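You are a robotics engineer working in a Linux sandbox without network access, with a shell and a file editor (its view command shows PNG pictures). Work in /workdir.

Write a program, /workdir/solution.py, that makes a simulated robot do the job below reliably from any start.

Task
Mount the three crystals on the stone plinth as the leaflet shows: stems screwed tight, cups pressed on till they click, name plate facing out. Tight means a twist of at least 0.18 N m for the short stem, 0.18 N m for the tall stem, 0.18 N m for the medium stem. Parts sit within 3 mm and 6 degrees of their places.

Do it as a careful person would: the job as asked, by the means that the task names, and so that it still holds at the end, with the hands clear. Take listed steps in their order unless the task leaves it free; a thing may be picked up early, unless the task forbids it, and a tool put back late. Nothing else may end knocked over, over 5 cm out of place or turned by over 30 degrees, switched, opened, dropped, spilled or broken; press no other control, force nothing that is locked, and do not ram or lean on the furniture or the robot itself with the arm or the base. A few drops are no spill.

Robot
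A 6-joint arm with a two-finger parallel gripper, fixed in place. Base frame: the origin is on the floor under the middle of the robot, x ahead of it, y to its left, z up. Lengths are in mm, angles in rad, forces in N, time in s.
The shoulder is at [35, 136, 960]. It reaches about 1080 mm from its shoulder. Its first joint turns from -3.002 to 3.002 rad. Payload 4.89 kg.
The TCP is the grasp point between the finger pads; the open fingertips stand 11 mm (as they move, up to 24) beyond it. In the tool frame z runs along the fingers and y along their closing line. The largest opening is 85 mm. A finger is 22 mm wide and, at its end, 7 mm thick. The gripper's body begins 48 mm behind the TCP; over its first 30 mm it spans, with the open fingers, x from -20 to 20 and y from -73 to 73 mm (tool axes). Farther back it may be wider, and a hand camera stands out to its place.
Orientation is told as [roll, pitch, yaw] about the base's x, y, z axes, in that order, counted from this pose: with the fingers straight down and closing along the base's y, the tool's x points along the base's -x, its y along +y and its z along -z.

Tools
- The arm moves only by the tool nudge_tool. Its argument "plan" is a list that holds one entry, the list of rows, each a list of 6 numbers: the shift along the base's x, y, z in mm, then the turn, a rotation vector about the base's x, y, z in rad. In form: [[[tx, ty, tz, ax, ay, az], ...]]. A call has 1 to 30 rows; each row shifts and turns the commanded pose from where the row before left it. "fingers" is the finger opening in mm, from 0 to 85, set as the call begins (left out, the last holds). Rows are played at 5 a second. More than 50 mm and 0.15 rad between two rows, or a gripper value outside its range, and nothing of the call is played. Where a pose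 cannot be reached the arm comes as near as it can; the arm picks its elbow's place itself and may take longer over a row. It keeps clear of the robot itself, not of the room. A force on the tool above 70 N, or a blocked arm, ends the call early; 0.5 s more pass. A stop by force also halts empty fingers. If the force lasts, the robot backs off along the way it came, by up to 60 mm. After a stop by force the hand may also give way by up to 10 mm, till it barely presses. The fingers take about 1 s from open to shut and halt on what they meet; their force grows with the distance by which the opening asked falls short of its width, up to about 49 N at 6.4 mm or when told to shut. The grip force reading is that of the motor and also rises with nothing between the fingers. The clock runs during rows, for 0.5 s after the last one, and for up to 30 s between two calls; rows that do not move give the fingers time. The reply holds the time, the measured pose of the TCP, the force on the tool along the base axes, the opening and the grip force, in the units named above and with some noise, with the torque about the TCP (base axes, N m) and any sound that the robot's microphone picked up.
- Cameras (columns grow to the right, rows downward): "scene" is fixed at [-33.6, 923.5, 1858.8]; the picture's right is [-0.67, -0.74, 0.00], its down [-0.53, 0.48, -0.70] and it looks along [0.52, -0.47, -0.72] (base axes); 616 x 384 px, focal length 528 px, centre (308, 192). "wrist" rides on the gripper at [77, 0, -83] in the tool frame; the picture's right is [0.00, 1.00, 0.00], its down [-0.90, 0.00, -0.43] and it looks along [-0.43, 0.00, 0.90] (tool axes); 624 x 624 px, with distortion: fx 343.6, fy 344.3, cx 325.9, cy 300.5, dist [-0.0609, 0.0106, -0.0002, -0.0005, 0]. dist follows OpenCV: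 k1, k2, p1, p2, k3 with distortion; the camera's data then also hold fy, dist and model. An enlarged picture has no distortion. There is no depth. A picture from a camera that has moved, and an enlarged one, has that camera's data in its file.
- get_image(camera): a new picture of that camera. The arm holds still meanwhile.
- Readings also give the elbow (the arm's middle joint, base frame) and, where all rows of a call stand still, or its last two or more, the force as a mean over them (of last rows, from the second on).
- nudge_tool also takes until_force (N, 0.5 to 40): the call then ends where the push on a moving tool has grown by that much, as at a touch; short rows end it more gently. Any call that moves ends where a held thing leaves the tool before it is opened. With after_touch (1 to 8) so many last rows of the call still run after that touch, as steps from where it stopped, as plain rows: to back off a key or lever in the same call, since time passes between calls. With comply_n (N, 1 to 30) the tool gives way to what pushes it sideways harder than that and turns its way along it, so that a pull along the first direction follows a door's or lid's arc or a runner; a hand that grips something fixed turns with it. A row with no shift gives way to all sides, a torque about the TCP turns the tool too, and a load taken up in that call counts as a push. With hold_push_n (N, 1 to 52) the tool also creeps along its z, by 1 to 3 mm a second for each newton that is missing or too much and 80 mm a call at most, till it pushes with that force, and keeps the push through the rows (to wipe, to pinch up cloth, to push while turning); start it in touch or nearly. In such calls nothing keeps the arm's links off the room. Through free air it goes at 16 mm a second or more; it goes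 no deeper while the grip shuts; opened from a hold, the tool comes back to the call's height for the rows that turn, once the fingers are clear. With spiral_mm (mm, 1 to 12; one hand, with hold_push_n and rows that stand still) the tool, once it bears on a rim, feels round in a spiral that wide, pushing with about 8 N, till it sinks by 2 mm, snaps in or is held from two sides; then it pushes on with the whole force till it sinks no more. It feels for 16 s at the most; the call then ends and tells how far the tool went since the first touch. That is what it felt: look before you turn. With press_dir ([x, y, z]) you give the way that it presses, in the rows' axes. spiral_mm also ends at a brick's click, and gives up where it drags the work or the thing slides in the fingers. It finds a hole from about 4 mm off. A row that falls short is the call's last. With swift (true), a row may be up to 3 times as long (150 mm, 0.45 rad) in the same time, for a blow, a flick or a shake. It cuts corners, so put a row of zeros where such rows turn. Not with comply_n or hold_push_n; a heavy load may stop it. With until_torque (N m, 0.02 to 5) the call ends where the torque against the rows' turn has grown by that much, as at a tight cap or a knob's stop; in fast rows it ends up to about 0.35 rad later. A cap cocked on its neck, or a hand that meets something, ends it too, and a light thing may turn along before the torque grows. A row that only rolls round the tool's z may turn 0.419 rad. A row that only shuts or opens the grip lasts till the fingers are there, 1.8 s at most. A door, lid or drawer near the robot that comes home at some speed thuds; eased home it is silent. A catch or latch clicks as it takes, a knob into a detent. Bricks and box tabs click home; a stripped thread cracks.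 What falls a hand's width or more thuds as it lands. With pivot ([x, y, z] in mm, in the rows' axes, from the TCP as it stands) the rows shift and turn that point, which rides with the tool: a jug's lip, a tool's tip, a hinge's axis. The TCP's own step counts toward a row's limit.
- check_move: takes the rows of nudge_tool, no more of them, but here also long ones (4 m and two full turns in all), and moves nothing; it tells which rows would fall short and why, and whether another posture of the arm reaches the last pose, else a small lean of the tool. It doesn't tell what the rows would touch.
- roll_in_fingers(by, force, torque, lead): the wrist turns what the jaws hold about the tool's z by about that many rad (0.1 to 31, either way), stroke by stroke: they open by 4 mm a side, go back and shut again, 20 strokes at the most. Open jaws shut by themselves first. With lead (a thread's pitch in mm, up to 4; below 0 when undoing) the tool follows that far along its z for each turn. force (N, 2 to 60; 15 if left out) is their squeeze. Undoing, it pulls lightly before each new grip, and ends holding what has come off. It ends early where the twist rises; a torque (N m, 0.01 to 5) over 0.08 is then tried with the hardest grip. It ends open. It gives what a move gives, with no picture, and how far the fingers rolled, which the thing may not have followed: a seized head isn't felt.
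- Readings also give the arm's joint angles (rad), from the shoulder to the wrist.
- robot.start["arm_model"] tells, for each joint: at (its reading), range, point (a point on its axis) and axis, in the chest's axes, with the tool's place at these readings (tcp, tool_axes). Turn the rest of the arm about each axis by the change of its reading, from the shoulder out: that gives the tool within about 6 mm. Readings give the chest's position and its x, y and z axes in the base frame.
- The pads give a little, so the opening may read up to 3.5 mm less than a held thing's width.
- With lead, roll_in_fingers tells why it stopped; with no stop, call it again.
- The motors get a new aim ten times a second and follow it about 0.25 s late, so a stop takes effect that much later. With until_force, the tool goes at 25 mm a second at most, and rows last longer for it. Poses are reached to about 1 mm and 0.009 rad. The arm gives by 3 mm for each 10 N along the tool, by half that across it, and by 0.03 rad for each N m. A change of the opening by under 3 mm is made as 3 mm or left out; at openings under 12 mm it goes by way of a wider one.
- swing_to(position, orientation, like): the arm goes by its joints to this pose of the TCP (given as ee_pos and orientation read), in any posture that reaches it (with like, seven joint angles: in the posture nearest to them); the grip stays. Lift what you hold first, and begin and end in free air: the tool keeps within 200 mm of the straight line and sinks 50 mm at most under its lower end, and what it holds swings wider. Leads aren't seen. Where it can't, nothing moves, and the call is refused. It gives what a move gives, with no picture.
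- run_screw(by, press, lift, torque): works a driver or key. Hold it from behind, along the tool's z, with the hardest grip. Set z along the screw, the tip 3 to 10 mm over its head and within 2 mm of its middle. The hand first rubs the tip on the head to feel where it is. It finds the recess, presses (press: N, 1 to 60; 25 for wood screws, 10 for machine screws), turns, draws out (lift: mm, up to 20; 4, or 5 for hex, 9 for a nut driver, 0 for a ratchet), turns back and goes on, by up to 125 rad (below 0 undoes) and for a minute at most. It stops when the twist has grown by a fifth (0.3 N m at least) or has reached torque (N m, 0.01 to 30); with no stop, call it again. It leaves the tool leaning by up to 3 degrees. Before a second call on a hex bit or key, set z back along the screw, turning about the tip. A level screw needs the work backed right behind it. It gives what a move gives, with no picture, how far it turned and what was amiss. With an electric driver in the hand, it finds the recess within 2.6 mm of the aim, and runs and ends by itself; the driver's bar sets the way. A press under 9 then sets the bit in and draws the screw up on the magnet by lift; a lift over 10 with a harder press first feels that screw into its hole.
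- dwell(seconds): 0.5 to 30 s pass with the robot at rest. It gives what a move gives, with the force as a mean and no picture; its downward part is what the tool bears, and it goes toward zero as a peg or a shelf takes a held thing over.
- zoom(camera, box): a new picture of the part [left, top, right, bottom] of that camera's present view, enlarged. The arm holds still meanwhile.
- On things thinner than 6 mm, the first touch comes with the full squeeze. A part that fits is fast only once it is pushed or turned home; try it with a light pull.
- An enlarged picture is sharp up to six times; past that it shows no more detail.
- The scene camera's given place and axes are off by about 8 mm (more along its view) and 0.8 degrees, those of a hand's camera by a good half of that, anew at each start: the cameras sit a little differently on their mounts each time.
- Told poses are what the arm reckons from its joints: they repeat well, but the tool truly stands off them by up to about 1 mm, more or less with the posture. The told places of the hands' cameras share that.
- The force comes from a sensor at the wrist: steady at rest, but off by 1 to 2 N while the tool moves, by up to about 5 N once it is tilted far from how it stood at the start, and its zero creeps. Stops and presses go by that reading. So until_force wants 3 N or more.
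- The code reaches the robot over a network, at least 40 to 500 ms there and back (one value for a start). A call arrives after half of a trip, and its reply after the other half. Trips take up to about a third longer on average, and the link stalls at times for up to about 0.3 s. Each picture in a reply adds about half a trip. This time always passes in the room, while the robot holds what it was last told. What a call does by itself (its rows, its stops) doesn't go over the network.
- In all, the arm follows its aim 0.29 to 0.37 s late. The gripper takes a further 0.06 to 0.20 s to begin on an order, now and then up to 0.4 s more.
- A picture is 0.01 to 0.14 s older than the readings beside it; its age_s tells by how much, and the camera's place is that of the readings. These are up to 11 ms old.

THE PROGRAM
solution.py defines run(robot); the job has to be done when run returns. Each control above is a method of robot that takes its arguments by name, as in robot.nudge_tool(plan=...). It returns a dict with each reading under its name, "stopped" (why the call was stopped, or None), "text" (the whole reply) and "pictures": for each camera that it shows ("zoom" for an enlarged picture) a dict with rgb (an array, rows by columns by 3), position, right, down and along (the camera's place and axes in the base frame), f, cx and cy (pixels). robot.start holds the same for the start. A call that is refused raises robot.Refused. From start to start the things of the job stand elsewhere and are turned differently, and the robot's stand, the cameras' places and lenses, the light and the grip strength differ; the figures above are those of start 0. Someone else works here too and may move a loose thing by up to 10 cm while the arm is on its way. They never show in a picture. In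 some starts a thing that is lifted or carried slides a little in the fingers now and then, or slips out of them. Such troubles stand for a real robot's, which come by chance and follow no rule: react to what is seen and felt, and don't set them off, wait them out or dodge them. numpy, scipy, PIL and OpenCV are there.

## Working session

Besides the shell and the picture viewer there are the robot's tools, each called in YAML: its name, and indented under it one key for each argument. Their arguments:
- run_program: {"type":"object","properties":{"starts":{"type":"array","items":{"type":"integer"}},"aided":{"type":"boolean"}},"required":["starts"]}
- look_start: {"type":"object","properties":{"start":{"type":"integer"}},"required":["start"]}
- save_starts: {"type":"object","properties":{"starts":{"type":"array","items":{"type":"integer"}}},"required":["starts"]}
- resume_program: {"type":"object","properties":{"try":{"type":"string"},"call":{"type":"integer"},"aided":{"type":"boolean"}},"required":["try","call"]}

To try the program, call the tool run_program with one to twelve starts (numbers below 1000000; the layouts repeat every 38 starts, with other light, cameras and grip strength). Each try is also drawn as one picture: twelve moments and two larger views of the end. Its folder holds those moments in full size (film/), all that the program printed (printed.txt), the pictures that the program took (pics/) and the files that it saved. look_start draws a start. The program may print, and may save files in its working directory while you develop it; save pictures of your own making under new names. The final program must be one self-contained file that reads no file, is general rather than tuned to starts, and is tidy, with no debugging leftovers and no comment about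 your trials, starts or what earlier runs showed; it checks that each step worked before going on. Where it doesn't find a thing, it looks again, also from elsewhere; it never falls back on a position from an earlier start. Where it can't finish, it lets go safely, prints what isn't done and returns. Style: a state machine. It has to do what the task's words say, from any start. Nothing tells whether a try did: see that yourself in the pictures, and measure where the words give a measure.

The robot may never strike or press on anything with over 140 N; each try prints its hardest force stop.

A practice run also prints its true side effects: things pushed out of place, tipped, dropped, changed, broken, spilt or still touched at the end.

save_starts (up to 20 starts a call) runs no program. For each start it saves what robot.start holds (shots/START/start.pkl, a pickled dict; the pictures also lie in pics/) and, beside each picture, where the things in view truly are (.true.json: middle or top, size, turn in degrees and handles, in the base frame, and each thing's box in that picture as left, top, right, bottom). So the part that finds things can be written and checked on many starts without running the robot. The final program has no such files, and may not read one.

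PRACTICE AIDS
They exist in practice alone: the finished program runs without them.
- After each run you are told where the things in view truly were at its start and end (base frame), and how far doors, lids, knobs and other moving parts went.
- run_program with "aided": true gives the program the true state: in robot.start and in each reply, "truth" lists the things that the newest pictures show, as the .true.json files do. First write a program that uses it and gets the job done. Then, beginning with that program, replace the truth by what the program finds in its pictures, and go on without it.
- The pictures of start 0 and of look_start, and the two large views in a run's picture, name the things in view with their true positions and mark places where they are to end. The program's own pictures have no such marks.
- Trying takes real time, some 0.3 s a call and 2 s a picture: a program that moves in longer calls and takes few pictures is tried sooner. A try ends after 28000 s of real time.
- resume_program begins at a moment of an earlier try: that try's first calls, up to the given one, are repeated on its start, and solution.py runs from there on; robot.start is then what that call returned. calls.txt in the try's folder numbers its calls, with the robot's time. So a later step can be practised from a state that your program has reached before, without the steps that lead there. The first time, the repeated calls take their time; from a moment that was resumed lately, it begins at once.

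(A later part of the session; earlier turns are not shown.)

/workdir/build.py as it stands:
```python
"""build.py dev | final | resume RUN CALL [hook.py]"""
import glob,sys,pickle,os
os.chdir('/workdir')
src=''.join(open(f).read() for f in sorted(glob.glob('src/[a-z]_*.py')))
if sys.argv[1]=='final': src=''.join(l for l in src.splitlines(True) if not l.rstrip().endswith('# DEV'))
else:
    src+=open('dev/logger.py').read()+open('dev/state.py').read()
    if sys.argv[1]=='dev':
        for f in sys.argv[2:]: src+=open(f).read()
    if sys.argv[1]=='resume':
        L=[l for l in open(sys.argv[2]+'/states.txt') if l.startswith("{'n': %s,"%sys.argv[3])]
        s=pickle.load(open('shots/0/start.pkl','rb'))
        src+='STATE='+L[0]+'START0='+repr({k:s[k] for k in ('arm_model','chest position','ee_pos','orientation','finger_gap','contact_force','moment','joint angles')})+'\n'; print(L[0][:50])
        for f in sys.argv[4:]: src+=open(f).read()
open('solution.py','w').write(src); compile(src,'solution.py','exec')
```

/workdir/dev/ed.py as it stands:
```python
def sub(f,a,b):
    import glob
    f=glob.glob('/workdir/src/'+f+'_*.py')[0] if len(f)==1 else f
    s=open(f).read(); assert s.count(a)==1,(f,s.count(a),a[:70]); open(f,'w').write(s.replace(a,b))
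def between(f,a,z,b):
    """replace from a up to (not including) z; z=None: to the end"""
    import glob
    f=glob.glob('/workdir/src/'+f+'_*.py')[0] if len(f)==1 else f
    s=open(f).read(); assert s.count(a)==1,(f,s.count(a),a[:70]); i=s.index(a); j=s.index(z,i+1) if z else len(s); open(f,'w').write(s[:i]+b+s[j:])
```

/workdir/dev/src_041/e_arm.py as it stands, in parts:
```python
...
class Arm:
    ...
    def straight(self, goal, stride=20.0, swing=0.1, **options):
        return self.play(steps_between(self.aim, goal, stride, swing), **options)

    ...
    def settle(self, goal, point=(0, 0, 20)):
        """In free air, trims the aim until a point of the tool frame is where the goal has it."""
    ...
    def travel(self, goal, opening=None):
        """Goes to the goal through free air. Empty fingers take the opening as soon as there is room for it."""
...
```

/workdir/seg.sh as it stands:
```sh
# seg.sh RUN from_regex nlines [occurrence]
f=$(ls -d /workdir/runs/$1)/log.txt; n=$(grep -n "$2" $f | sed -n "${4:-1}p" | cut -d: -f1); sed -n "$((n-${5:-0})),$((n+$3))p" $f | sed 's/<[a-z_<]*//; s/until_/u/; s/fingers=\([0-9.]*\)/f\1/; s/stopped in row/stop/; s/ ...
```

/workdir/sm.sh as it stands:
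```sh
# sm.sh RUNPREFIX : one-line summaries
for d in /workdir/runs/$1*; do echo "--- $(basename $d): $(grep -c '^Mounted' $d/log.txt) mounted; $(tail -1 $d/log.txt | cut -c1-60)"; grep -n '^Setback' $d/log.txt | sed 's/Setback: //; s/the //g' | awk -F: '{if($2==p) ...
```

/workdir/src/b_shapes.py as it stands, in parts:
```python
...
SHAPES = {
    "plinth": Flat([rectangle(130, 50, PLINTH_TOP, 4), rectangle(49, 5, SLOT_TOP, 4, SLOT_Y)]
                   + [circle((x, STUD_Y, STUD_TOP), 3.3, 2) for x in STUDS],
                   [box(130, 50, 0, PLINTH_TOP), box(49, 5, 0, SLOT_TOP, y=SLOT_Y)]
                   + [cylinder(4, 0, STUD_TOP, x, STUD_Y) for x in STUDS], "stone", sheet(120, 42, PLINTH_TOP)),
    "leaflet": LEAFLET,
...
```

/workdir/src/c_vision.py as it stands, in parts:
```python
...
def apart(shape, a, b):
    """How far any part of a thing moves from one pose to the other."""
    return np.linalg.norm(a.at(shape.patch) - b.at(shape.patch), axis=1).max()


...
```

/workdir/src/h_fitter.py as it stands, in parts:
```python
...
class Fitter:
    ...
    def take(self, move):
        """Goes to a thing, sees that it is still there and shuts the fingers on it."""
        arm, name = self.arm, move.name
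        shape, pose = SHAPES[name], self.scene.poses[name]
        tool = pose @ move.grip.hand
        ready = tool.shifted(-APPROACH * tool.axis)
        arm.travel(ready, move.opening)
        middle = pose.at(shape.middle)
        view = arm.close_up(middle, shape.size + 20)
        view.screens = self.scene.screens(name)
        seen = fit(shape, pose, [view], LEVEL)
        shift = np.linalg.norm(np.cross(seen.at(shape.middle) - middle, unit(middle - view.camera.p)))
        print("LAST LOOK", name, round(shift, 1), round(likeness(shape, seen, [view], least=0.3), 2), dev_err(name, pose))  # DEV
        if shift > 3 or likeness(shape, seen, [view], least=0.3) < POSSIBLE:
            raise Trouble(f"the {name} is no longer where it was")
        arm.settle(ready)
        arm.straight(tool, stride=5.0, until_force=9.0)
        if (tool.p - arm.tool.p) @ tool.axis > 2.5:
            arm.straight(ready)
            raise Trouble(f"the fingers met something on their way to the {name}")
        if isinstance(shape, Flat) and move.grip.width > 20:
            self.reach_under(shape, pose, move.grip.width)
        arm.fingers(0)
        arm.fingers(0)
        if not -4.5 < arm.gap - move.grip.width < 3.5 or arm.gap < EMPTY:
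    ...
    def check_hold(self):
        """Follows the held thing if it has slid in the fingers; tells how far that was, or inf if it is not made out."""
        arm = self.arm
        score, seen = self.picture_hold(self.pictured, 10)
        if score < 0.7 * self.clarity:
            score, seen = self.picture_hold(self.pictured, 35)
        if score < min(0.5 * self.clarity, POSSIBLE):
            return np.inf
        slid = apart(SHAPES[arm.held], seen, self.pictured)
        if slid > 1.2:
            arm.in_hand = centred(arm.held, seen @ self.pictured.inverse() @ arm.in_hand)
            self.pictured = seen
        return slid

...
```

```bash
cd /workdir && python build.py final; ./sm.sh 044
```

```text
--- 044_start61: 11 mounted; The crystal stand is complete.
1055:name plate left fingers. x2
1251:fingers did not close on name plate.
--- 044_start62: 11 mounted; The crystal stand is complete.
463:medium stem left fingers.
709:claw cup left fingers.
--- 044_start63: 11 mounted; The crystal stand is complete.
--- 044_start64: 11 mounted; The crystal stand is complete.
929:amethyst point slid in fingers.
--- 044_start65: 11 mounted; The crystal stand is complete.
--- 044_start66: 11 mounted; The crystal stand is complete.
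176:short stem slid in fingers.
191:something is under short stem.
380:tall stem slid in fingers.
669:fingers met something on their way to claw cup.
681:claw cup is not where it was.
1063:amethyst point left fingers.
--- 044_start67: 11 mounted; The crystal stand is complete.
772:wide cup is nowhere to be seen.
--- 044_start68: 11 mounted; The crystal stand is complete.
--- 044_start69: 11 mounted; The crystal stand is complete.
752:wide cup is not fast yet.
946:plinth is not where it was.
--- 044_start70: 11 mounted; The crystal stand is complete.
678:fingers did not close on deep cup.
690:deep cup is not where it was.
```

```bash
cd /workdir && cat > ev.sh <<'EOF'
# ev.sh RUN regex before after
grep '^INSPECT\|^LAST\|^HOLD\|^Setback\|^MOVE\|^PARTS\|^LOWER\|^FELT\|^Mounted\|^PLINTH\|^TIPS\|stop [0-9]*: [^t]' /workdir/runs/$1/log.txt | grep -B${3:-3} -A${4:-3} "$2" | sed 's/np.float64//g' | cut -c1-170
EOF
chmod +x ev.sh; echo 67; grep PARTS runs/044_start67/log.txt; ./ev.sh 044_start67 'wide cup is nowhere' 0 3; echo 69; ./ev.sh 044_start69 'Setback' 3 4; grep -B30 'wide cup is not fast' runs/044_start69/log.txt | grep PUSH | tail -4; echo 66; ./ev.sh 044_start66 'met something\|is under' 3 4; echo 70; ./ev.sh 044_start70 'did not close' 3 5; echo 61;  ./ev.sh 044_start61 'name plate' 0 0
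```

```text
67
PARTS {'shor': 0.48, 'tall': 0.55, 'medi': 0.4, 'claw': 0.51, 'deep': 0.61, 'wide': 0.26, 'rose': 0.81, 'amet': 0.51, 'sele': 0.5}
PARTS {'wide': 0.63}
Setback: the wide cup is nowhere to be seen.
PARTS {'wide': 0.63}
INSPECT wide cup 0.73 [0.4 0.2 0.4] err[0.3,0.2,-0.1] tilt 0/0
MOVE wide cup True w 44 slant 7 open 60 merit 18.2 [800. 188. 849.] 1.0
69
HOLD wide cup stay 0.79 0.3 slid 0.82 2.3 held: err[-0.1,0.5,-0.3] tilt 0/0 seen: err[0.2,0.3,-0.9] tilt 1/0
PLINTH 0.51 0.8 err[-0.1,0.5,-0.4] tilt 0/0 yaw-0.2
LOWERED wide cup 2.1
Setback: the wide cup is not fast yet.
INSPECT wide cup 0.84 [-0.2 -0.1  1.6] err[0.2,0.3,-0.8] tilt 0/0
TIPS [-0.3  0.5  1.3]
INSPECT wide cup 0.85 [ 0.4 -0.1 -1.2] err[-0.3,0.2,-0.9] tilt 0/0
Mounted: wide cup.
--
HOLD selenite tower stay 0.58 0.7 slid 0.63 1.6 held: err[0.1,0.6,-0.7] tilt 0/0 seen: err[0.3,0.3,-0.9] tilt 0/0
HOLD selenite tower stay 0.57 0.6 slid 0.62 1.7 held: err[-0.7,0.6,-1.1] tilt 0/0 seen: err[0.0,0.4,-1.5] tilt 1/0
PLINTH 0.31 5.5 err[-0.1,0.5,-0.4] tilt 0/0 yaw-0.2
Setback: the plinth is not where it was.
HOLD selenite tower stay 0.58 0.6 slid 0.62 1.7 held: err[-0.7,0.6,-1.1] tilt 0/0 seen: err[0.0,0.4,-1.5] tilt 1/0
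HOLD selenite tower stay 0.59 0.4 slid 0.63 1.6 held: err[-0.2,-0.3,-1.0] tilt 0/0 seen: err[0.5,-0.3,-1.4] tilt 0/0
LOWERED selenite tower 4.1
INSPECT selenite tower 0.74 [0.1 0.1 0.2] err[-0.1,-0.0,-0.6] tilt 0/0
PUSH 1.5 31.5 
PUSH 2.5 31.4 
PUSH 4.8 31.3 
PUSH 5.7 31.4 
66
HOLD short stem stay 0.57 1.0 slid 0.63 5.5 held: err[2.6,1.2,21.7] tilt 0/2 seen: err[2.8,1.5,22.0] tilt 2/2
LOWERED short stem 26.4
HOLD short stem stay 0.57 1.0 slid 0.63 6.6 held: err[2.4,0.7,21.6] tilt 0/1 seen: err[2.5,0.9,21.7] tilt 2/1
Setback: something is under the short stem.
HOLD short stem stay 0.53 1.2 slid 0.62 5.7 held: err[2.9,0.4,21.1] tilt 0/1 seen: err[3.1,0.7,21.5] tilt 3/1
HOLD short stem stay 0.5 1.1 slid 0.81 23.1 held: err[2.9,0.4,21.1] tilt 0/1 seen: err[0.2,-0.8,-1.2] tilt 1/1
HOLD short stem stay 0.84 0.4 slid 0.84 0.5 held: err[-0.3,-1.1,-1.5] tilt 0/1 seen: err[0.2,-0.7,-1.1] tilt 1/1
LOWERED short stem 3.7
--
INSPECT claw cup 0.77 [ 0.2 -0.3 -0.4] err[-0.3,-0.5,0.6] tilt 0/0
MOVE claw cup True w 43 slant 0 open 59 merit 23.5 [692.  52. 823.] 1.0
LAST LOOK claw cup 0.2 0.78 err[-0.3,-0.5,0.6] tilt 0/0
Setback: the fingers met something on their way to the claw cup.
INSPECT claw cup 0.01 [ 3.2 -3.4 -4.7] err[-8.6,36.8,-5.7] tilt 14/40
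Setback: the claw cup is not where it was.
PARTS {'claw': 0.61}
INSPECT claw cup 0.78 [ 0.2  0.4 -0.4] err[-1.0,-0.4,0.4] tilt 40/40
70
INSPECT deep cup 0.86 [-0.   0.7  0.1] err[-0.2,-0.4,-0.6] tilt 0/0
MOVE deep cup True w 32 slant 0 open 48 merit 24.5 [736. 192. 878.] 1.0
LAST LOOK deep cup 0.0 0.84 err[-0.2,-0.4,-0.6] tilt 0/0
Setback: the fingers did not close on the deep cup.
INSPECT deep cup 0.0 [-0.6 -0.   0.5] err[-84.8,-7.4,-0.1] tilt 0/0
Setback: the deep cup is not where it was.
PARTS {'deep': 0.67}
INSPECT deep cup 0.88 [-0.1  0.1  0.2] err[-0.7,-0.4,-0.9] tilt 0/0
MOVE deep cup True w 32 slant 0 open 48 merit 24.1 [736. 192. 878.] 1.0
61
INSPECT name plate 0.86 [ 0.  -0.4  0.4] err[0.2,0.2,-0.6] tilt 0/0 yaw+0.4
MOVE name plate True w 3 slant 7 open 19 merit 5.4 [830. -83. 773.] 1.0
LAST LOOK name plate 0.4 0.87 err[0.2,0.2,-0.6] tilt 0/0 yaw+0.4
Setback: the name plate left the fingers.
--
INSPECT name plate 0.86 [ 1.5 -3.   0.5] err[0.3,-0.1,-0.7] tilt 10/11 yaw-0.1
MOVE name plate True w 3 slant 7 open 19 merit 4.4 [830. -83. 773.] 1.0
LAST LOOK name plate 0.3 0.89 err[0.3,-0.1,-0.7] tilt 10/11 yaw-0.1
Setback: the name plate left the fingers.
--
INSPECT name plate 0.85 [ 0.1 -0.2 -1.3] err[0.5,0.7,0.1] tilt 89/90 yaw-0.2
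MOVE name plate False w 30 slant 7 open 46 merit 14.7 [ 654. -244.  741.] 0.0
LAST LOOK name plate 0.3 0.91 err[0.5,0.7,0.1] tilt 89/90 yaw-0.2
HOLD name plate stay 0.88 0.7 slid 0.91 1.5 held: err[0.4,0.2,-0.9] tilt 88/90 yaw-0.2 seen: err[0.9,0.4,-1.1] tilt 88/90 yaw-0.2
HOLD name plate stay 0.9 0.9 slid 0.9 1.4 held: err[0.2,0.0,-0.1] tilt 90/92 yaw-0.3 seen: err[0.2,0.3,-0.9] tilt 90/92 yaw-0.3
LOWERED name plate 4.9
INSPECT name plate 0.83 [ 0.2  0.5 -1.6] err[0.7,0.2,-0.1] tilt 86/90 yaw-0.2
MOVE name plate False w 30 slant 38 open 46 merit 6.7 [ 824. -358.  794.] -0.0
LAST LOOK name plate 0.3 0.87 err[0.7,0.2,-0.1] tilt 86/90 yaw-0.2
Setback: the fingers did not close on the name plate.
INSPECT name plate 0.85 [ 4.4 13.2  1.9] err[-0.2,0.8,0.5] tilt 91/90 yaw+0.0
MOVE name plate False w 30 slant 30 open 46 merit -6.2 [ 826. -372.  794.] 0.0
LAST LOOK name plate 0.1 0.92 err[-0.2,0.8,0.5] tilt 91/90 yaw+0.0
HOLD name plate stay 0.76 0.2 slid 0.79 0.9 held: err[-0.2,0.9,-0.5] tilt 91/90 yaw+0.1 seen: err[-0.1,0.8,-0.7] tilt 91/90 yaw+0.1
HOLD name plate stay 0.79 0.4 slid 0.82 2.0 held: err[0.3,0.4,0.2] tilt 90/91 yaw+16.9 seen: err[0.6,0.5,-0.1] tilt 90/91 yaw+10.0
LOWERED name plate 1.3
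INSPECT name plate 0.88 [ 0.3  0.6 -1.1] err[0.5,0.6,-0.7] tilt 90/90 yaw-41.3
MOVE name plate False w 3 slant 90 open 19 merit 13.3 [ 824. -358.  794.] -0.0
LAST LOOK name plate 0.1 0.88 err[0.5,0.6,-0.7] tilt 90/90 yaw-41.3
LOWERED name plate 8.4
LOWERED name plate 0.3
INSPECT name plate 0.85 [ 0.1  0.5 -0.2] err[0.1,-0.0,-0.8] tilt 90/90 yaw-125.3
MOVE name plate False w 3 slant 45 open 19 merit 9.4 [ 659. -230.  739.] 1.0
LAST LOOK name plate 0.1 0.86 err[0.1,-0.0,-0.8] tilt 90/90 yaw-125.3
LOWERED name plate 4.9
INSPECT name plate 0.84 [-0.4  0.2  0.1] err[0.1,0.4,0.0] tilt 0/0 yaw+0.2
MOVE name plate True w 3 slant 7 open 19 merit 6.4 [830. -83. 773.] 1.0
LAST LOOK name plate 0.2 0.84 err[0.1,0.4,0.0] tilt 0/0 yaw+0.2
--
LOWERED name plate 0.7
INSPECT name plate 0.73 [-0.1  0.1  0.5] err[0.4,0.7,-0.5] tilt 0/0 yaw+0.3
Mounted: name plate.
```

```bash
cd /workdir && ./seg.sh 044_start61 'name plate left' 0 1 6; ./seg.sh 044_start61 'name plate left' 0 2 6; ./seg.sh 042_start55 'name plate left' 0 1 6; ./seg.sh 042_start57 'name plate left' 0 1 6; ./ev.sh 044_start66 'short stem slid' 3 2; ./seg.sh 044_start66 'met something' 0 1 7; grep -h 'left the tool' runs/04[24]*/log.txt | awk '{print $2}' | sed 's/<.*//' | sort | uniq -c;  grep -h 'Setback.*\(left\|slid\)' runs/0[34][0-9]*/log.txt | sort | uniq -c
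```

```text
#697 fingers 1 f0.0| [821.3,-339.0,787.0] [-0.005,-0.136,-1.407] F[-0.0,0.1,1.1] M[0.05,0.02,0.05] g2.9/38 
#698 fingers 1 f0.0| [821.3,-339.0,787.0] [-0.005,-0.136,-1.407] F[-0.0,0.2,1.2] M[-0.06,-0.01,0.03] g2.9/38 
#699 lift 5 uforce=16.0| [821.0,-338.7,811.2] [-0.005,-0.135,-1.405] F[0.4,0.2,-0.6] M[0.00,0.03,0.02] g2.9/38 
== carry name plate (call 699, cpu 140, real 1809)
#700 travel 30 | [821.6,-331.9,947.6] [-0.016,-0.127,-1.311] F[0.1,0.1,0.4] M[-0.03,-0.04,0.01] g0.0/34 stop 8: the held thing left the tool
#701 fingers 3 f0.0| [821.6,-331.8,947.6] [-0.016,-0.127,-1.311] F[0.1,-0.1,0.6] M[-0.01,-0.05,0.03] g0.0/34 
Setback: the name plate left the fingers.
#749 fingers 1 f0.0| [829.1,-341.0,787.4] [0.182,0.124,1.749] F[-0.5,0.0,0.9] M[-0.07,0.04,-0.01] g2.9/38 
#750 fingers 1 f0.0| [829.1,-341.0,787.4] [0.182,0.124,1.749] F[-0.9,-0.0,0.9] M[0.04,0.01,-0.02] g2.9/38 
#751 lift 5 uforce=16.0| [829.2,-340.6,811.4] [0.180,0.124,1.749] F[0.2,0.0,-0.5] M[0.02,0.00,0.02] g2.9/38 
== carry name plate (call 751, cpu 148, real 1883)
#752 travel 30 | [829.6,-258.5,1023.0] [0.001,0.108,0.558] F[-0.4,-0.6,0.8] M[0.08,-0.11,0.02] g0.0/35 heard: thud; stop 23: the held thing left the tool
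#753 fingers 3 f0.0| [829.7,-258.6,1023.0] [0.002,0.106,0.560] F[-0.3,-0.5,0.8] M[0.04,-0.08,0.03] g0.0/35 
Setback: the name plate left the fingers.
#759 fingers 1 f0.0| [788.8,-227.4,788.7] [0.004,0.131,1.009] F[0.4,0.1,0.3] M[-0.06,0.02,0.09] g2.7/40 
#760 fingers 1 f0.0| [788.9,-227.4,788.7] [0.004,0.131,1.009] F[0.5,0.1,0.3] M[-0.09,0.00,0.10] g2.7/40 
#761 lift 5 uforce=16.0| [789.1,-227.5,812.6] [0.004,0.129,1.007] F[0.5,-0.5,-0.8] M[0.06,0.05,0.03] g2.7/39 
== carry name plate (call 761, cpu 191, real 1645)
#762 travel 30 | [789.0,-227.3,887.5] [0.002,0.129,1.007] F[0.3,-0.3,0.2] M[0.01,0.04,0.03] g0.0/36 stop 4: the held thing left the tool
#763 fingers 3 f0.0| [789.0,-227.4,887.4] [0.004,0.131,1.007] F[0.2,-0.3,0.1] M[0.02,0.02,0.05] g0.0/36 
Setback: the name plate left the fingers.
#740 fingers 1 f0.0| [715.9,-49.2,789.1] [-0.002,0.129,1.566] F[1.4,-0.0,0.6] M[0.00,0.18,-0.01] g2.8/44 
#741 fingers 1 f0.0| [715.9,-49.2,789.1] [-0.002,0.129,1.566] F[1.4,0.1,0.7] M[-0.04,0.19,-0.02] g2.8/43 
#742 lift 5 uforce=16.0| [716.0,-49.2,812.9] [-0.002,0.127,1.565] F[1.4,0.6,-0.4] M[-0.07,0.20,-0.02] g2.8/43 
== carry name plate (call 742, cpu 134, real 1525)
#743 travel 28 | [712.7,20.5,1010.0] [-0.005,0.126,1.444] F[1.3,-0.4,0.2] M[0.08,0.18,-0.02] g0.0/40 heard: thud; stop 12: the held thing left the tool
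#744 fingers 3 f0.0| [712.7,20.6,1010.2] [-0.005,0.122,1.445] F[1.2,-0.7,0.4] M[0.06,0.13,-0.02] g0.0/39 
Setback: the name plate left the fingers.
MOVE short stem True w 25 slant 0 open 41 merit 21.9 [692.  52. 778.] 1.0
LAST LOOK short stem 0.4 0.81 err[-1.0,-0.5,-0.5] tilt 0/0
HOLD short stem stay 0.77 0.4 slid 0.8 1.6 held: err[-0.9,-0.5,-0.5] tilt 0/0 seen: err[-0.8,-0.2,-0.3] tilt 0/0
Setback: the short stem slid in the fingers.
HOLD short stem stay 0.14 0.7 slid 0.59 8.5 held: err[-0.3,-1.7,25.9] tilt 0/0 seen: err[1.2,2.0,21.8] tilt 7/0
HOLD short stem stay 0.57 1.0 slid 0.63 5.5 held: err[2.6,1.2,21.7] tilt 0/2 seen: err[2.8,1.5,22.0] tilt 2/2
#468 fingers 1 f59.0| [434.8,136.0,890.8] [-0.431,-0.398,0.103] F[0.3,0.7,0.2] M[-0.05,0.08,-0.07] g59.2/0 
#469 travel 11 | [452.7,76.8,811.1] [0.000,0.000,0.136] F[0.7,-0.1,1.0] M[0.04,0.09,0.02] g59.2/0 
#470 pic112 take
LAST LOOK claw cup 0.2 0.78 err[-0.3,-0.5,0.6] tilt 0/0
#471 settle 2 | [452.7,76.9,811.2] [-0.002,-0.002,0.127] F[0.7,0.3,0.5] M[-0.02,0.09,0.03] g59.2/0 
#472 take 10 uforce=9.0| [452.8,75.7,770.4] [-0.004,-0.002,0.127] F[0.1,1.5,2.7] M[-0.14,0.05,0.02] g59.6/1 stop 10: touch
#473 take 3 | [452.7,77.2,810.5] [0.007,0.002,0.127] F[-0.1,0.0,0.3] M[0.02,-0.01,0.01] g59.2/0 
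Setback: the fingers met something on their way to the claw cup.
      1 t123
      1 t1244
      1 t1421
      1 t1433
      1 t1518
      1 t1554
      1 t1620
      1 t1639
      1 t216
      1 t520
      1 t818
      1 t829
      2 Setback: the amethyst point left the fingers.
      5 Setback: the amethyst point slid in the fingers.
      1 Setback: the claw cup left the fingers.
      3 Setback: the claw cup slid in the fingers.
      1 Setback: the medium stem left the fingers.
      6 Setback: the medium stem slid in the fingers.
      7 Setback: the name plate left the fingers.
      2 Setback: the rose quartz ball slid in the fingers.
      2 Setback: the selenite tower left the fingers.
      1 Setback: the selenite tower slid in the fingers.
      1 Setback: the short stem left the fingers.
      1 Setback: the short stem slid in the fingers.
      4 Setback: the step plate left the fingers.
      4 Setback: the step plate slid in the fingers.
      2 Setback: the tall stem left the fingers.
      3 Setback: the tall stem slid in the fingers.
```

```bash
cd /workdir && cat > /tmp/e.py <<'EOF'
exec(open('/workdir/dev/ed.py').read())
sub('h','''        arm.travel(ready, move.opening)
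''','''        arm.travel(ready, move.opening)
        arm.settle(ready)
''')
sub('h','''        arm.settle(ready)
        arm.straight(tool, stride=5.0, until_force=9.0)''','''        arm.straight(tool, stride=5.0, until_force=9.0)''')
sub('h','''        if score < 0.7 * self.clarity:
''','''        if score < 0.7 * self.clarity or apart(SHAPES[arm.held], seen, self.pictured) > 3:
''')
EOF
python /tmp/e.py; sed -n 135,203p src/e_arm.py; python build.py dev; rm -rf runs/042*/pics runs/043*/pics
```

```text
            return self.room(obstacles[wanted], pose, gap, load, 0.2, wanted)

        def leg(a, b, from_wrist, to_wrist):
            turning = np.linalg.norm(to_wrist - from_wrist) + abs(wrapped(yaw_of(b) - yaw_of(a)))
            n = int(max(np.linalg.norm(b - a) / stride, turning / swing)) + 1
            return [self._within_reach(a + t * (b - a), from_wrist + t * (to_wrist - from_wrist))
                    for t in np.arange(1, n + 1) / n]

        leaving, arriving = (min(room(end) - 1.0, room(end) / 2) for end in (self.aim, goal))
        if arriving < -3:
            raise Trouble("there is no room where the hand should go")
        low, high = sorted((self.aim.p[2], goal.p[2]))
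        levels = [*np.arange(low, high, 40), *np.arange(high, high + 330, 15)]
        for bend, level in itertools.product((0, 0.15, 0.4), levels):
            a, b = (np.append((end.p + bend * (self.home.p - end.p))[:2], max(level, end.p[2])) for end in (self.aim, goal))
            up, across, down = leg(self.aim.p, a, first, first), leg(a, b, first, last), leg(b, goal.p, last, last)
            if (all(room(pose, margin) >= margin for pose in [across[-1], up[-1], *across])
                    and all(room(pose) >= leaving for pose in up) and all(room(pose) >= arriving for pose in down)):
                way = [self.aim]
                for pose in up + across + down[:-1] + [goal]:
                    if np.linalg.norm(pose.at(100 * np.eye(3)) - way[-1].at(100 * np.eye(3))) > 0.05:
                        way += steps_between(way[-1], pose, 49, 0.148)
                return way[1:]
        raise Trouble("there is no clear way")

    def travel(self, goal, opening=None):
        """Goes to the goal through free air. Empty fingers take the opening as soon as there is room for it."""
        change = not self.held and opening is not None and abs(opening - self.gap) > 1
        if change and self.room(self.scene.obstacles(), self.aim, opening, spare=0) > 15:
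            self.fingers(opening)
        stopped = self.play(self.route(goal, round(self.gap)), rest=1)
        if stopped or np.linalg.norm(self.tool.p - goal.p) > 12:
            self.aim = self.tool
            raise Trouble(f"the arm was held up on its way ({stopped})")
        if change and abs(opening - self.gap) > 1.5:
            self.fingers(opening)

    def back_off(self):
        """Rises out of any touch, as far as the arm reaches and nothing is above."""
        obstacles = self.scene.obstacles((self.held,))
        if self.room(obstacles, self.aim, self.gap, self.load(), spare=0) < 12:
            self.straight(self._within_reach(self.aim.p + 25 * Z, self.wrist()), stride=5.0, until_force=20.0)

    def picture(self, box):
        reply = self.call("zoom", camera="wrist", box=[int(v) for v in box])
        return View.of(reply["pictures"]["zoom"], self.optics, self.gap)

    def close_up(self, point, radius):
        """An enlarged picture of what lies within radius of a point."""
        x, y, depth = (self.tool @ CAMERA @ self.optics.offset).local(point)
        size = len(self.lens["rgb"])
        half = np.clip(self.lens["f"] * radius / max(depth, 1), size / 12, size / 2)
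        u, v = np.clip(self.lens["f"] * np.array([x, y]) / max(depth, 1) + [self.lens["cx"], self.lens["cy"]],
                       half, size - half)
        return self.picture([u - half, v - half, u + half, v + half])

    def look_past(self, point, radius):
        """A close-up without what the held thing covers."""
        view = self.close_up(point, radius)
        if self.held:
            view.hide(self.tool.at(self.load()[:, :3]), round(0.03 * view.focal))
        return view

    def viewpoint(self, point, wrist, distance):
        """The tool pose that has the point in the free part of the picture, or None if it is not safe."""
        pose = self.kinematics.posed(point, wrist, CAMERA.p + distance * unit(np.array([-0.15, 0, 1])))
        return pose if self.room(self.scene.obstacles((self.held,)), pose, 85, self.load()) > 28 else None
```

run_program:
  starts: [71,72,73,74,75,76,77,78,79,80]
  aided: true

```text
start 71: the program ran to its end; ended at 1491 s after 731 calls; force stops 0; side effects: none; picture: runs/045_start71/film.png
truly, at the start (base frame, mm): stone plinth middle [536.0, -471.0, 764.0], turned -135.0 degrees; step plate middle [435.0, -416.0, 761.0], turned -142.0 degrees; name plate middle [354.0, -620.0, 765.0], turned -125.0 degrees; rose quartz ball middle [170.0, -713.0, 764.0], turned 38.0 degrees; amethyst point middle [311.0, -817.0, 778.0], turned -142.0 degrees; selenite tower middle [535.0, -636.0, 774.0], turned -43.0 degrees; short stem middle [824.0, -230.0, 753.0], turned 143.0 degrees; claw cup middle [717.0, -148.0, 757.0], turned 177.0 degrees; tall stem middle [519.0, -217.0, 753.0], turned 147.0 degrees; deep cup middle [586.0, -251.0, 766.0], turned -124.0 degrees; medium stem middle [646.0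, -317.0, 763.0], turned -117.0 degrees; wide cup middle [660.0, -529.0, 750.0], turned -8.0 degrees; crystal board middle [293.0, -576.0, 749.0], turned -125.0 degrees; plate rest middle [435.0, -416.0, 749.0], turned -142.0 degrees
truly, at the end (base frame, mm): stone plinth middle [536.0, -471.0, 764.0], turned -135.0 degrees; step plate middle [547.0, -481.0, 776.0], turned -135.0 degrees; name plate middle [511.0, -445.0, 789.0], turned -135.0 degrees; rose quartz ball middle [603.0, -424.0, 864.0], turned 82.0 degrees; amethyst point middle [546.0, -481.0, 931.0], turned -105.0 degrees; selenite tower middle [489.0, -537.0, 897.0], turned -30.0 degrees; short stem middle [603.0, -424.0, 806.0], turned -136.0 degrees; claw cup middle [603.0, -424.0, 841.0], turned 166.0 degrees; tall stem middle [546.0, -481.0, 833.0], turned 35.0 degrees; deep cup middle [546.0, -481.0, 895.0], turned -137.0 degrees; medium stem middle [490.0, -537.0, 818.0], turned 42.0 degrees; wide cup middle [490.0, -537.0, 860.0], turned -19.0 degrees; crystal board middle [293.0, -576.0, 749.0], turned -125.0 degrees; plate rest middle [435.0, -416.0, 749.0], turned -142.0 degrees

start 72: the program ran to its end; ended at 1331 s after 662 calls; force stops 0; side effects: none; picture: runs/045_start72/film.png
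truly, at the start (base frame, mm): stone plinth middle [462.0, -601.0, 764.0], turned -162.0 degrees; step plate middle [369.0, -467.0, 761.0], turned -136.0 degrees; name plate middle [311.0, -771.0, 765.0], turned -135.0 degrees; rose quartz ball middle [364.0, -807.0, 764.0], turned -25.0 degrees; amethyst point middle [237.0, -689.0, 788.0], turned 147.0 degrees; selenite tower middle [195.0, -820.0, 774.0], turned 179.0 degrees; short stem middle [333.0, -387.0, 753.0], turned 69.0 degrees; claw cup middle [742.0, -597.0, 757.0], turned 120.0 degrees; tall stem middle [588.0, -319.0, 763.0], turned -33.0 degrees; deep cup middle [810.0, -374.0, 756.0], turned -68.0 degrees; medium stem middle [479.0, -314.0, 753.0], turned 135.0 degrees; wide cup middle [610.0, -194.0, 750.0], turned 85.0 degrees; plate rest middle [369.0, -467.0, 749.0], turned -136.0 degrees; crystal board middle [258.0, -718.0, 749.0], turned -135.0 degrees
truly, at the end (base frame, mm): stone plinth middle [463.0, -601.0, 764.0], turned -161.0 degrees; step plate middle [468.0, -615.0, 776.0], turned -161.0 degrees; name plate middle [452.0, -567.0, 789.0], turned -161.0 degrees; rose quartz ball middle [543.0, -589.0, 864.0], turned -7.0 degrees; amethyst point middle [467.0, -614.0, 931.0], turned 169.0 degrees; selenite tower middle [391.0, -639.0, 897.0], turned -163.0 degrees; short stem middle [543.0, -589.0, 806.0], turned 125.0 degrees; claw cup middle [543.0, -589.0, 841.0], turned 109.0 degrees; tall stem middle [467.0, -614.0, 833.0], turned 107.0 degrees; deep cup middle [467.0, -614.0, 895.0], turned -143.0 degrees; medium stem middle [391.0, -640.0, 818.0], turned 160.0 degrees; wide cup middle [391.0, -640.0, 860.0], turned 73.0 degrees; plate rest middle [369.0, -467.0, 749.0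], turned -136.0 degrees; crystal board middle [258.0, -718.0, 749.0], turned -135.0 degrees

start 73: the program ran to its end; ended at 1749 s after 745 calls; force stops 0; side effects: none; picture: runs/045_start73/film.png
truly, at the start (base frame, mm): stone plinth middle [779.0, 202.0, 764.0], turned 78.0 degrees; step plate middle [596.0, 158.0, 761.0], turned -64.0 degrees; name plate middle [724.0, -56.0, 765.0], turned -86.0 degrees; rose quartz ball middle [780.0, -189.0, 764.0], turned 8.0 degrees; amethyst point middle [851.0, -149.0, 778.0], turned 152.0 degrees; selenite tower middle [811.0, -14.0, 774.0], turned 165.0 degrees; short stem middle [676.0, 499.0, 763.0], turned -117.0 degrees; claw cup middle [610.0, 332.0, 757.0], turned 179.0 degrees; tall stem middle [731.0, 532.0, 753.0], turned 84.0 degrees; deep cup middle [817.0, 468.0, 766.0], turned -145.0 degrees; medium stem middle [693.0, 563.0, 753.0], turned 77.0 degrees; wide cup middle [810.0, 409.0, 760.0], turned -150.0 degrees; plate rest middle [596.0, 158.0, 749.0], turned -64.0 degrees; peg board middle [763.0, 438.0, 749.0], turned -92.0 degrees
truly, at the end (base frame, mm): stone plinth middle [778.0, 202.0, 764.0], turned 78.0 degrees; step plate middle [764.0, 206.0, 776.0], turned -102.0 degrees; name plate middle [814.0, 194.0, 789.0], turned 78.0 degrees; rose quartz ball middle [747.0, 127.0, 864.0], turned 40.0 degrees; amethyst point middle [765.0, 205.0, 931.0], turned 168.0 degrees; selenite tower middle [782.0, 283.0, 897.0], turned -168.0 degrees; short stem middle [747.0, 127.0, 806.0], turned -13.0 degrees; claw cup middle [747.0, 127.0, 841.0], turned 153.0 degrees; tall stem middle [765.0, 205.0, 833.0], turned 52.0 degrees; deep cup middle [765.0,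 205.0, 895.0], turned -160.0 degrees; medium stem middle [782.0, 283.0, 818.0], turned 112.0 degrees; wide cup middle [782.0, 283.0, 860.0], turned -131.0 degrees; plate rest middle [596.0, 158.0, 749.0], turned -64.0 degrees; peg board middle [763.0, 438.0, 749.0], turned -92.0 degrees

start 74: the program ran to its end; ended at 1488 s after 717 calls; force stops 0; side effects: none; picture: runs/045_start74/film.png
truly, at the start (base frame, mm): stone plinth middle [896.0, 271.0, 764.0], turned 90.0 degrees; step plate middle [661.0, 276.0, 761.0], turned -83.0 degrees; name plate middle [865.0, 25.0, 765.0], turned -90.0 degrees; rose quartz ball middle [809.0, -114.0, 764.0], turned -137.0 degrees; amethyst point middle [717.0, -93.0, 778.0], turned -22.0 degrees; selenite tower middle [792.0, 200.0, 774.0], turned 89.0 degrees; short stem middle [873.0, 512.0, 760.0], turned -17.0 degrees; claw cup middle [738.0, 436.0, 757.0], turned -71.0 degrees; tall stem middle [801.0, 346.0, 753.0], turned -96.0 degrees; deep cup middle [715.0, 558.0, 766.0], turned -32.0 degrees; medium stem middle [717.0, 279.0, 753.0], turned -106.0 degrees; wide cup middle [952.0, 455.0, 750.0], turned 1.0 degrees; crystal board middle [790.0, 25.0, 749.0], turned -90.0 degrees
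truly, at the end (base frame, mm): stone plinth middle [896.0, 271.0, 764.0], turned 90.0 degrees; step plate middle [882.0, 272.0, 776.0], turned -90.0 degrees; name plate middle [932.0, 272.0, 789.0], turned 91.0 degrees; rose quartz ball middle [882.0, 191.0, 864.0], turned -106.0 degrees; amethyst point middle [882.0, 271.0, 931.0], turned 15.0 degrees; selenite tower middle [882.0, 351.0, 897.0], turned 101.0 degrees; short stem middle [882.0, 191.0, 806.0], turned 165.0 degrees; tall stem middle [882.0, 271.0, 833.0], turned 154.0 degrees; deep cup middle [882.0, 271.0, 895.0], turned -45.0 degrees; medium stem middle [882.0, 351.0, 818.0], turned 76.0 degrees; wide cup middle [882.0, 351.0, 860.0], turned -8.0 degrees; crystal board middle [790.0, 25.0, 749.0], turned -90.0 degrees

start 75: the program ran to its end; ended at 1471 s after 775 calls; force stops 0; side effects: none; picture: runs/045_start75/film.png
truly, at the start (base frame, mm): stone plinth middle [777.0, 266.0, 764.0], turned -80.0 degrees; step plate middle [630.0, 281.0, 761.0], turned -104.0 degrees; name plate middle [839.0, 43.0, 765.0], turned -89.0 degrees; rose quartz ball middle [583.0, 121.0, 764.0], turned -79.0 degrees; amethyst point middle [872.0, -95.0, 778.0], turned 128.0 degrees; selenite tower middle [791.0, 88.0, 784.0], turned 10.0 degrees; short stem middle [771.0, 516.0, 763.0], turned 155.0 degrees; claw cup middle [638.0, 678.0, 757.0], turned 27.0 degrees; tall stem middle [729.0, 590.0, 759.0], turned 132.0 degrees; deep cup middle [584.0, 503.0, 756.0], turned 56.0 degrees; medium stem middle [910.0, 418.0, 753.0], turned 30.0 degrees; wide cup middle [991.0, 483.0, 750.0], turned 30.0 degrees
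truly, at the end (base frame, mm): stone plinth middle [778.0, 267.0, 764.0], turned -80.0 degrees; step plate middle [792.0, 268.0, 776.0], turned -80.0 degrees; name plate middle [742.0, 261.0, 789.0], turned -80.0 degrees; rose quartz ball middle [778.0, 348.0, 864.0], turned -54.0 degrees; amethyst point middle [792.0, 269.0, 931.0], turned 175.0 degrees; selenite tower middle [805.0, 190.0, 897.0], turned 13.0 degrees; short stem middle [778.0, 348.0, 806.0], turned 68.0 degrees; claw cup middle [778.0, 348.0, 841.0], turned -65.0 degrees; tall stem middle [791.0, 269.0, 833.0], turned 98.0 degrees; deep cup middle [791.0, 269.0, 895.0], turned 37.0 degrees; medium stem middle [805.0, 190.0, 818.0], turned -179.0 degrees; wide cup middle [805.0, 190.0, 860.0], turned 17.0 degrees; crystal stand leaflet middle [1070.0, 143.0, 873.0], turned -91.0 degrees; crystal board middle [764.0, 41.0, 749.0], turned -89.0 degrees; plate rest middle [630.0, 281.0, 749.0], turned -104.0 degrees

start 76: the program ran to its end; ended at 2265 s after 998 calls; force stops 0; side effects: none; picture: runs/045_start76/film.png
truly, at the start (base frame, mm): stone plinth middle [781.0, 266.0, 764.0], turned -83.0 degrees; step plate middle [639.0, 263.0, 761.0], turned -68.0 degrees; name plate middle [812.0, 29.0, 765.0], turned -89.0 degrees; rose quartz ball middle [650.0, -35.0, 774.0], turned 91.0 degrees; amethyst point middle [842.0, -109.0, 778.0], turned 43.0 degrees; selenite tower middle [881.0, -93.0, 759.0], turned 24.0 degrees; short stem middle [577.0, 424.0, 753.0], turned -108.0 degrees; claw cup middle [599.0, 521.0, 757.0], turned 3.0 degrees; tall stem middle [827.0, 667.0, 753.0], turned 146.0 degrees; deep cup middle [744.0, 437.0, 756.0], turned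 179.0 degrees; medium stem middle [698.0, 657.0, 753.0], turned -166.0 degrees; wide cup middle [833.0, 535.0, 760.0], turned -66.0 degrees
truly, at the end (base frame, mm): stone plinth middle [781.0, 266.0, 764.0], turned -83.0 degrees; step plate middle [795.0, 268.0, 776.0], turned -83.0 degrees; name plate middle [812.0, 29.0, 765.0], turned -89.0 degrees; rose quartz ball middle [785.0, 348.0, 864.0], turned 129.0 degrees; amethyst point middle [795.0, 268.0, 931.0], turned 38.0 degrees; selenite tower middle [737.0, -171.0, 758.0], turned 5.0 degrees; short stem middle [785.0, 348.0, 806.0], turned 68.0 degrees; claw cup middle [785.0, 348.0, 841.0], turned -22.0 degrees; tall stem middle [795.0, 268.0, 833.0], turned 147.0 degrees; deep cup middle [795.0, 268.0, 895.0], turned -154.0 degrees; medium stem middle [805.0, 189.0, 818.0], turned -41.0 degrees; wide cup middle [805.0, 189.0, 860.0], turned -90.0 degrees

start 77: the program ran to its end; ended at 1567 s after 696 calls; force stops 0; side effects: none; picture: runs/045_start77/film.png
truly, at the start (base frame, mm): stone plinth middle [676.0, -386.0, 764.0], turned 46.0 degrees; step plate middle [582.0, -258.0, 761.0], turned -102.0 degrees; name plate middle [479.0, -532.0, 765.0], turned -130.0 degrees; rose quartz ball middle [467.0, -362.0, 764.0], turned -110.0 degrees; amethyst point middle [747.0, -444.0, 778.0], turned -89.0 degrees; selenite tower middle [558.0, -613.0, 774.0], turned 133.0 degrees; short stem middle [625.0, -95.0, 753.0], turned 19.0 degrees; claw cup middle [847.0, -297.0, 767.0], turned -62.0 degrees; tall stem middle [873.0, -401.0, 754.0], turned 59.0 degrees; deep cup middle [875.0, -32.0, 756.0], turned -98.0 degrees; medium stem middle [962.0, -373.0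, 753.0], turned -63.0 degrees; wide cup middle [760.0, -101.0, 750.0], turned 116.0 degrees; plate rest middle [582.0, -258.0, 749.0], turned -102.0 degrees
truly, at the end (base frame, mm): stone plinth middle [676.0, -386.0, 764.0], turned 46.0 degrees; step plate middle [666.0, -376.0, 776.0], turned -134.0 degrees; name plate middle [702.0, -411.0, 789.0], turned 46.0 degrees; rose quartz ball middle [610.0, -434.0, 864.0], turned -109.0 degrees; amethyst point middle [666.0, -376.0, 931.0], turned -58.0 degrees; selenite tower middle [721.0, -318.0, 897.0], turned 154.0 degrees; short stem middle [610.0, -434.0, 806.0], turned 93.0 degrees; claw cup middle [610.0, -434.0, 841.0], turned -73.0 degrees; tall stem middle [666.0, -376.0, 833.0], turned 151.0 degrees; deep cup middle [666.0, -376.0, 895.0], turned -126.0 degrees; medium stem middle [721.0, -318.0, 818.0], turned 25.0 degrees; wide cup middle [721.0, -318.0, 860.0], turned 109.0 degrees; plate rest middle [582.0, -258.0, 749.0], turned -102.0 degrees

start 78: the program ran to its end; ended at 1452 s after 717 calls; force stops 0; side effects: none; picture: runs/045_start78/film.png
truly, at the start (base frame, mm): stone plinth middle [719.0, -49.0, 764.0], turned -104.0 degrees; step plate middle [554.0, -17.0, 761.0], turned -78.0 degrees; name plate middle [811.0, -343.0, 765.0], turned -84.0 degrees; rose quartz ball middle [553.0, -275.0, 764.0], turned 80.0 degrees; amethyst point middle [760.0, -232.0, 778.0], turned -55.0 degrees; selenite tower middle [742.0, -400.0, 784.0], turned -161.0 degrees; short stem middle [545.0, 266.0, 753.0], turned 130.0 degrees; claw cup middle [878.0, -154.0, 757.0], turned -30.0 degrees; tall stem middle [659.0, 274.0, 759.0], turned 175.0 degrees;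 deep cup middle [930.0, 56.0, 756.0], turned -19.0 degrees; medium stem middle [755.0, 188.0, 763.0], turned -117.0 degrees; wide cup middle [848.0, 306.0, 750.0], turned 161.0 degrees; peg board middle [690.0, 185.0, 749.0], turned -90.0 degrees; plate rest middle [554.0, -17.0, 749.0], turned -78.0 degrees; blue plug middle [698.0, 404.0, 746.0], turned -90.0 degrees; blue lead middle [605.0, 440.0, 743.0]
truly, at the end (base frame, mm): stone plinth middle [726.0, -51.0, 764.0], turned -104.0 degrees; step plate middle [740.0, -53.0, 776.0], turned -104.0 degrees; name plate middle [691.0, -42.0, 789.0], turned -104.0 degrees; rose quartz ball middle [759.0, 23.0, 864.0], turned 126.0 degrees; amethyst point middle [740.0, -54.0, 931.0], turned -45.0 degrees; selenite tower middle [720.0, -132.0, 897.0], turned -145.0 degrees; short stem middle [759.0, 23.0, 806.0], turned 130.0 degrees; claw cup middle [759.0, 23.0, 841.0], turned -29.0 degrees; tall stem middle [740.0, -54.0, 833.0], turned 136.0 degrees; deep cup middle [740.0, -54.0, 895.0], turned -38.0 degrees; medium stem middle [720.0, -132.0, 818.0], turned 144.0 degrees; wide cup middle [720.0, -132.0, 860.0], turned 110.0 degrees; peg board middle [690.0, 185.0, 749.0], turned -90.0 degrees; plate rest middle [554.0, -17.0, 749.0], turned -78.0 degrees; blue plug middle [698.0, 404.0, 746.0], turned -90.0 degrees; blue lead middle [605.0, 440.0, 743.0]

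start 79: the program ran to its end; ended at 1514 s after 774 calls; force stops 0; side effects: none; picture: runs/045_start79/film.png
truly, at the start (base frame, mm): stone plinth middle [729.0, 224.0, 764.0], turned 86.0 degrees; step plate middle [601.0, 236.0, 761.0], turned -86.0 degrees; name plate middle [712.0, -56.0, 765.0], turned -95.0 degrees; rose quartz ball middle [883.0, -110.0, 764.0], turned 45.0 degrees; amethyst point middle [553.0, 12.0, 788.0], turned 13.0 degrees; selenite tower middle [533.0, 83.0, 774.0], turned -85.0 degrees; short stem middle [507.0, 225.0, 753.0], turned -104.0 degrees; claw cup middle [681.0, 549.0, 767.0], turned 82.0 degrees; tall stem middle [792.0, 589.0, 758.0], turned 85.0 degrees; deep cup middle [682.0, 445.0, 766.0], turned -49.0 degrees; medium stem middle [863.0, 463.0, 753.0], turned -39.0 degrees; wide cup middle [540.0, 549.0, 750.0], turned 36.0 degrees; crystal board middle [637.0, -50.0, 749.0], turned -95.0 degrees
truly, at the end (base frame, mm): stone plinth middle [729.0, 225.0, 764.0], turned 86.0 degrees; step plate middle [716.0, 225.0, 776.0], turned -94.0 degrees; name plate middle [765.0, 222.0, 789.0], turned 86.0 degrees; rose quartz ball middle [710.0, 146.0, 864.0], turned 56.0 degrees; amethyst point middle [716.0, 226.0, 931.0], turned 26.0 degrees; selenite tower middle [721.0, 306.0, 897.0], turned -58.0 degrees; short stem middle [710.0, 146.0, 806.0], turned -109.0 degrees; claw cup middle [710.0, 146.0, 841.0], turned 72.0 degrees; tall stem middle [715.0, 225.0, 833.0], turned -1.0 degrees; deep cup middle [715.0, 225.0, 895.0], turned -69.0 degrees; medium stem middle [721.0, 305.0, 818.0], turned 135.0 degrees; wide cup middle [721.0, 305.0, 860.0], turned 6.0 degrees; crystal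 board middle [637.0, -50.0, 749.0], turned -94.0 degrees

start 80: the program ran to its end; ended at 1507 s after 781 calls; force stops 0; side effects: none; picture: runs/045_start80/film.png
truly, at the start (base frame, mm): stone plinth middle [818.0, -204.0, 764.0], turned -90.0 degrees; step plate middle [674.0, -152.0, 761.0], turned -88.0 degrees; name plate middle [865.0, -425.0, 765.0], turned -90.0 degrees; rose quartz ball middle [632.0, -451.0, 764.0], turned -59.0 degrees; amethyst point middle [921.0, -537.0, 778.0], turned 163.0 degrees; selenite tower middle [967.0, -229.0, 774.0], turned -143.0 degrees; short stem middle [868.0, 212.0, 753.0], turned 29.0 degrees; claw cup middle [647.0, 29.0, 757.0], turned 78.0 degrees; tall stem middle [945.0, -96.0, 753.0], turned -49.0 degrees; deep cup middle [604.0, -148.0, 756.0], turned 119.0 degrees; medium stem middle [821.0, 113.0, 763.0], turned 107.0 degrees; wide cup middle [973.0, 74.0, 750.0], turned -84.0 degrees; peg board middle [790.0, 85.0, 749.0], turned -90.0 degrees; blue lead middle [705.0, 340.0, 743.0]; plate rest middle [674.0, -152.0, 749.0], turned -88.0 degrees; blue plug middle [798.0, 304.0, 746.0], turned -90.0 degrees
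truly, at the end (base frame, mm): stone plinth middle [818.0, -204.0, 764.0], turned -90.0 degrees; step plate middle [832.0, -204.0, 776.0], turned -90.0 degrees; name plate middle [782.0, -204.0, 789.0], turned -90.0 degrees; rose quartz ball middle [832.0, -124.0, 864.0], turned -29.0 degrees; amethyst point middle [832.0, -204.0, 931.0], turned -180.0 degrees; selenite tower middle [831.0, -284.0, 897.0], turned 180.0 degrees; short stem middle [832.0, -124.0, 806.0], turned -43.0 degrees; claw cup middle [832.0, -124.0, 841.0], turned 76.0 degrees; tall stem middle [832.0, -204.0, 833.0], turned 109.0 degrees; deep cup middle [832.0, -204.0, 895.0], turned 124.0 degrees; medium stem middle [832.0, -284.0, 818.0], turned -83.0 degrees; wide cup middle [832.0, -284.0, 860.0], turned -115.0 degrees; peg board middle [790.0, 85.0, 749.0], turned -90.0 degrees; blue lead middle [705.0, 340.0, 743.0]; plate rest middle [674.0, -152.0, 749.0], turned -88.0 degrees; blue plug middle [798.0, 304.0, 746.0], turned -90.0 degrees
```

```bash
cd /workdir && python build.py final; ./sm.sh 045
```

```text
--- 045_start71: 11 mounted; The crystal stand is complete.
203:short stem is no longer where it was.
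215:short stem is not where it was.
--- 045_start72: 11 mounted; The crystal stand is complete.
--- 045_start73: 11 mounted; The crystal stand is complete.
613:claw cup is no longer where it was.
625:claw cup is not where it was.
--- 045_start74: 11 mounted; The crystal stand is complete.
1032:name plate is no longer where it was.
--- 045_start75: 11 mounted; The crystal stand is complete.
735:deep cup is no longer where it was.
747:deep cup is not where it was.
--- 045_start76: 9 mounted; Not done: selenite tower, name plate.
180:short stem is no longer where it was.
192:short stem is not where it was.
1073:selenite tower had to be pushed clear. x21
--- 045_start77: 11 mounted; The crystal stand is complete.
--- 045_start78: 11 mounted; The crystal stand is complete.
103:step plate slid in fingers.
113:step plate left fingers.
--- 045_start79: 11 mounted; The crystal stand is complete.
170:short stem is no longer where it was.
182:short stem is not where it was.
--- 045_start80: 11 mounted; The crystal stand is complete.
```

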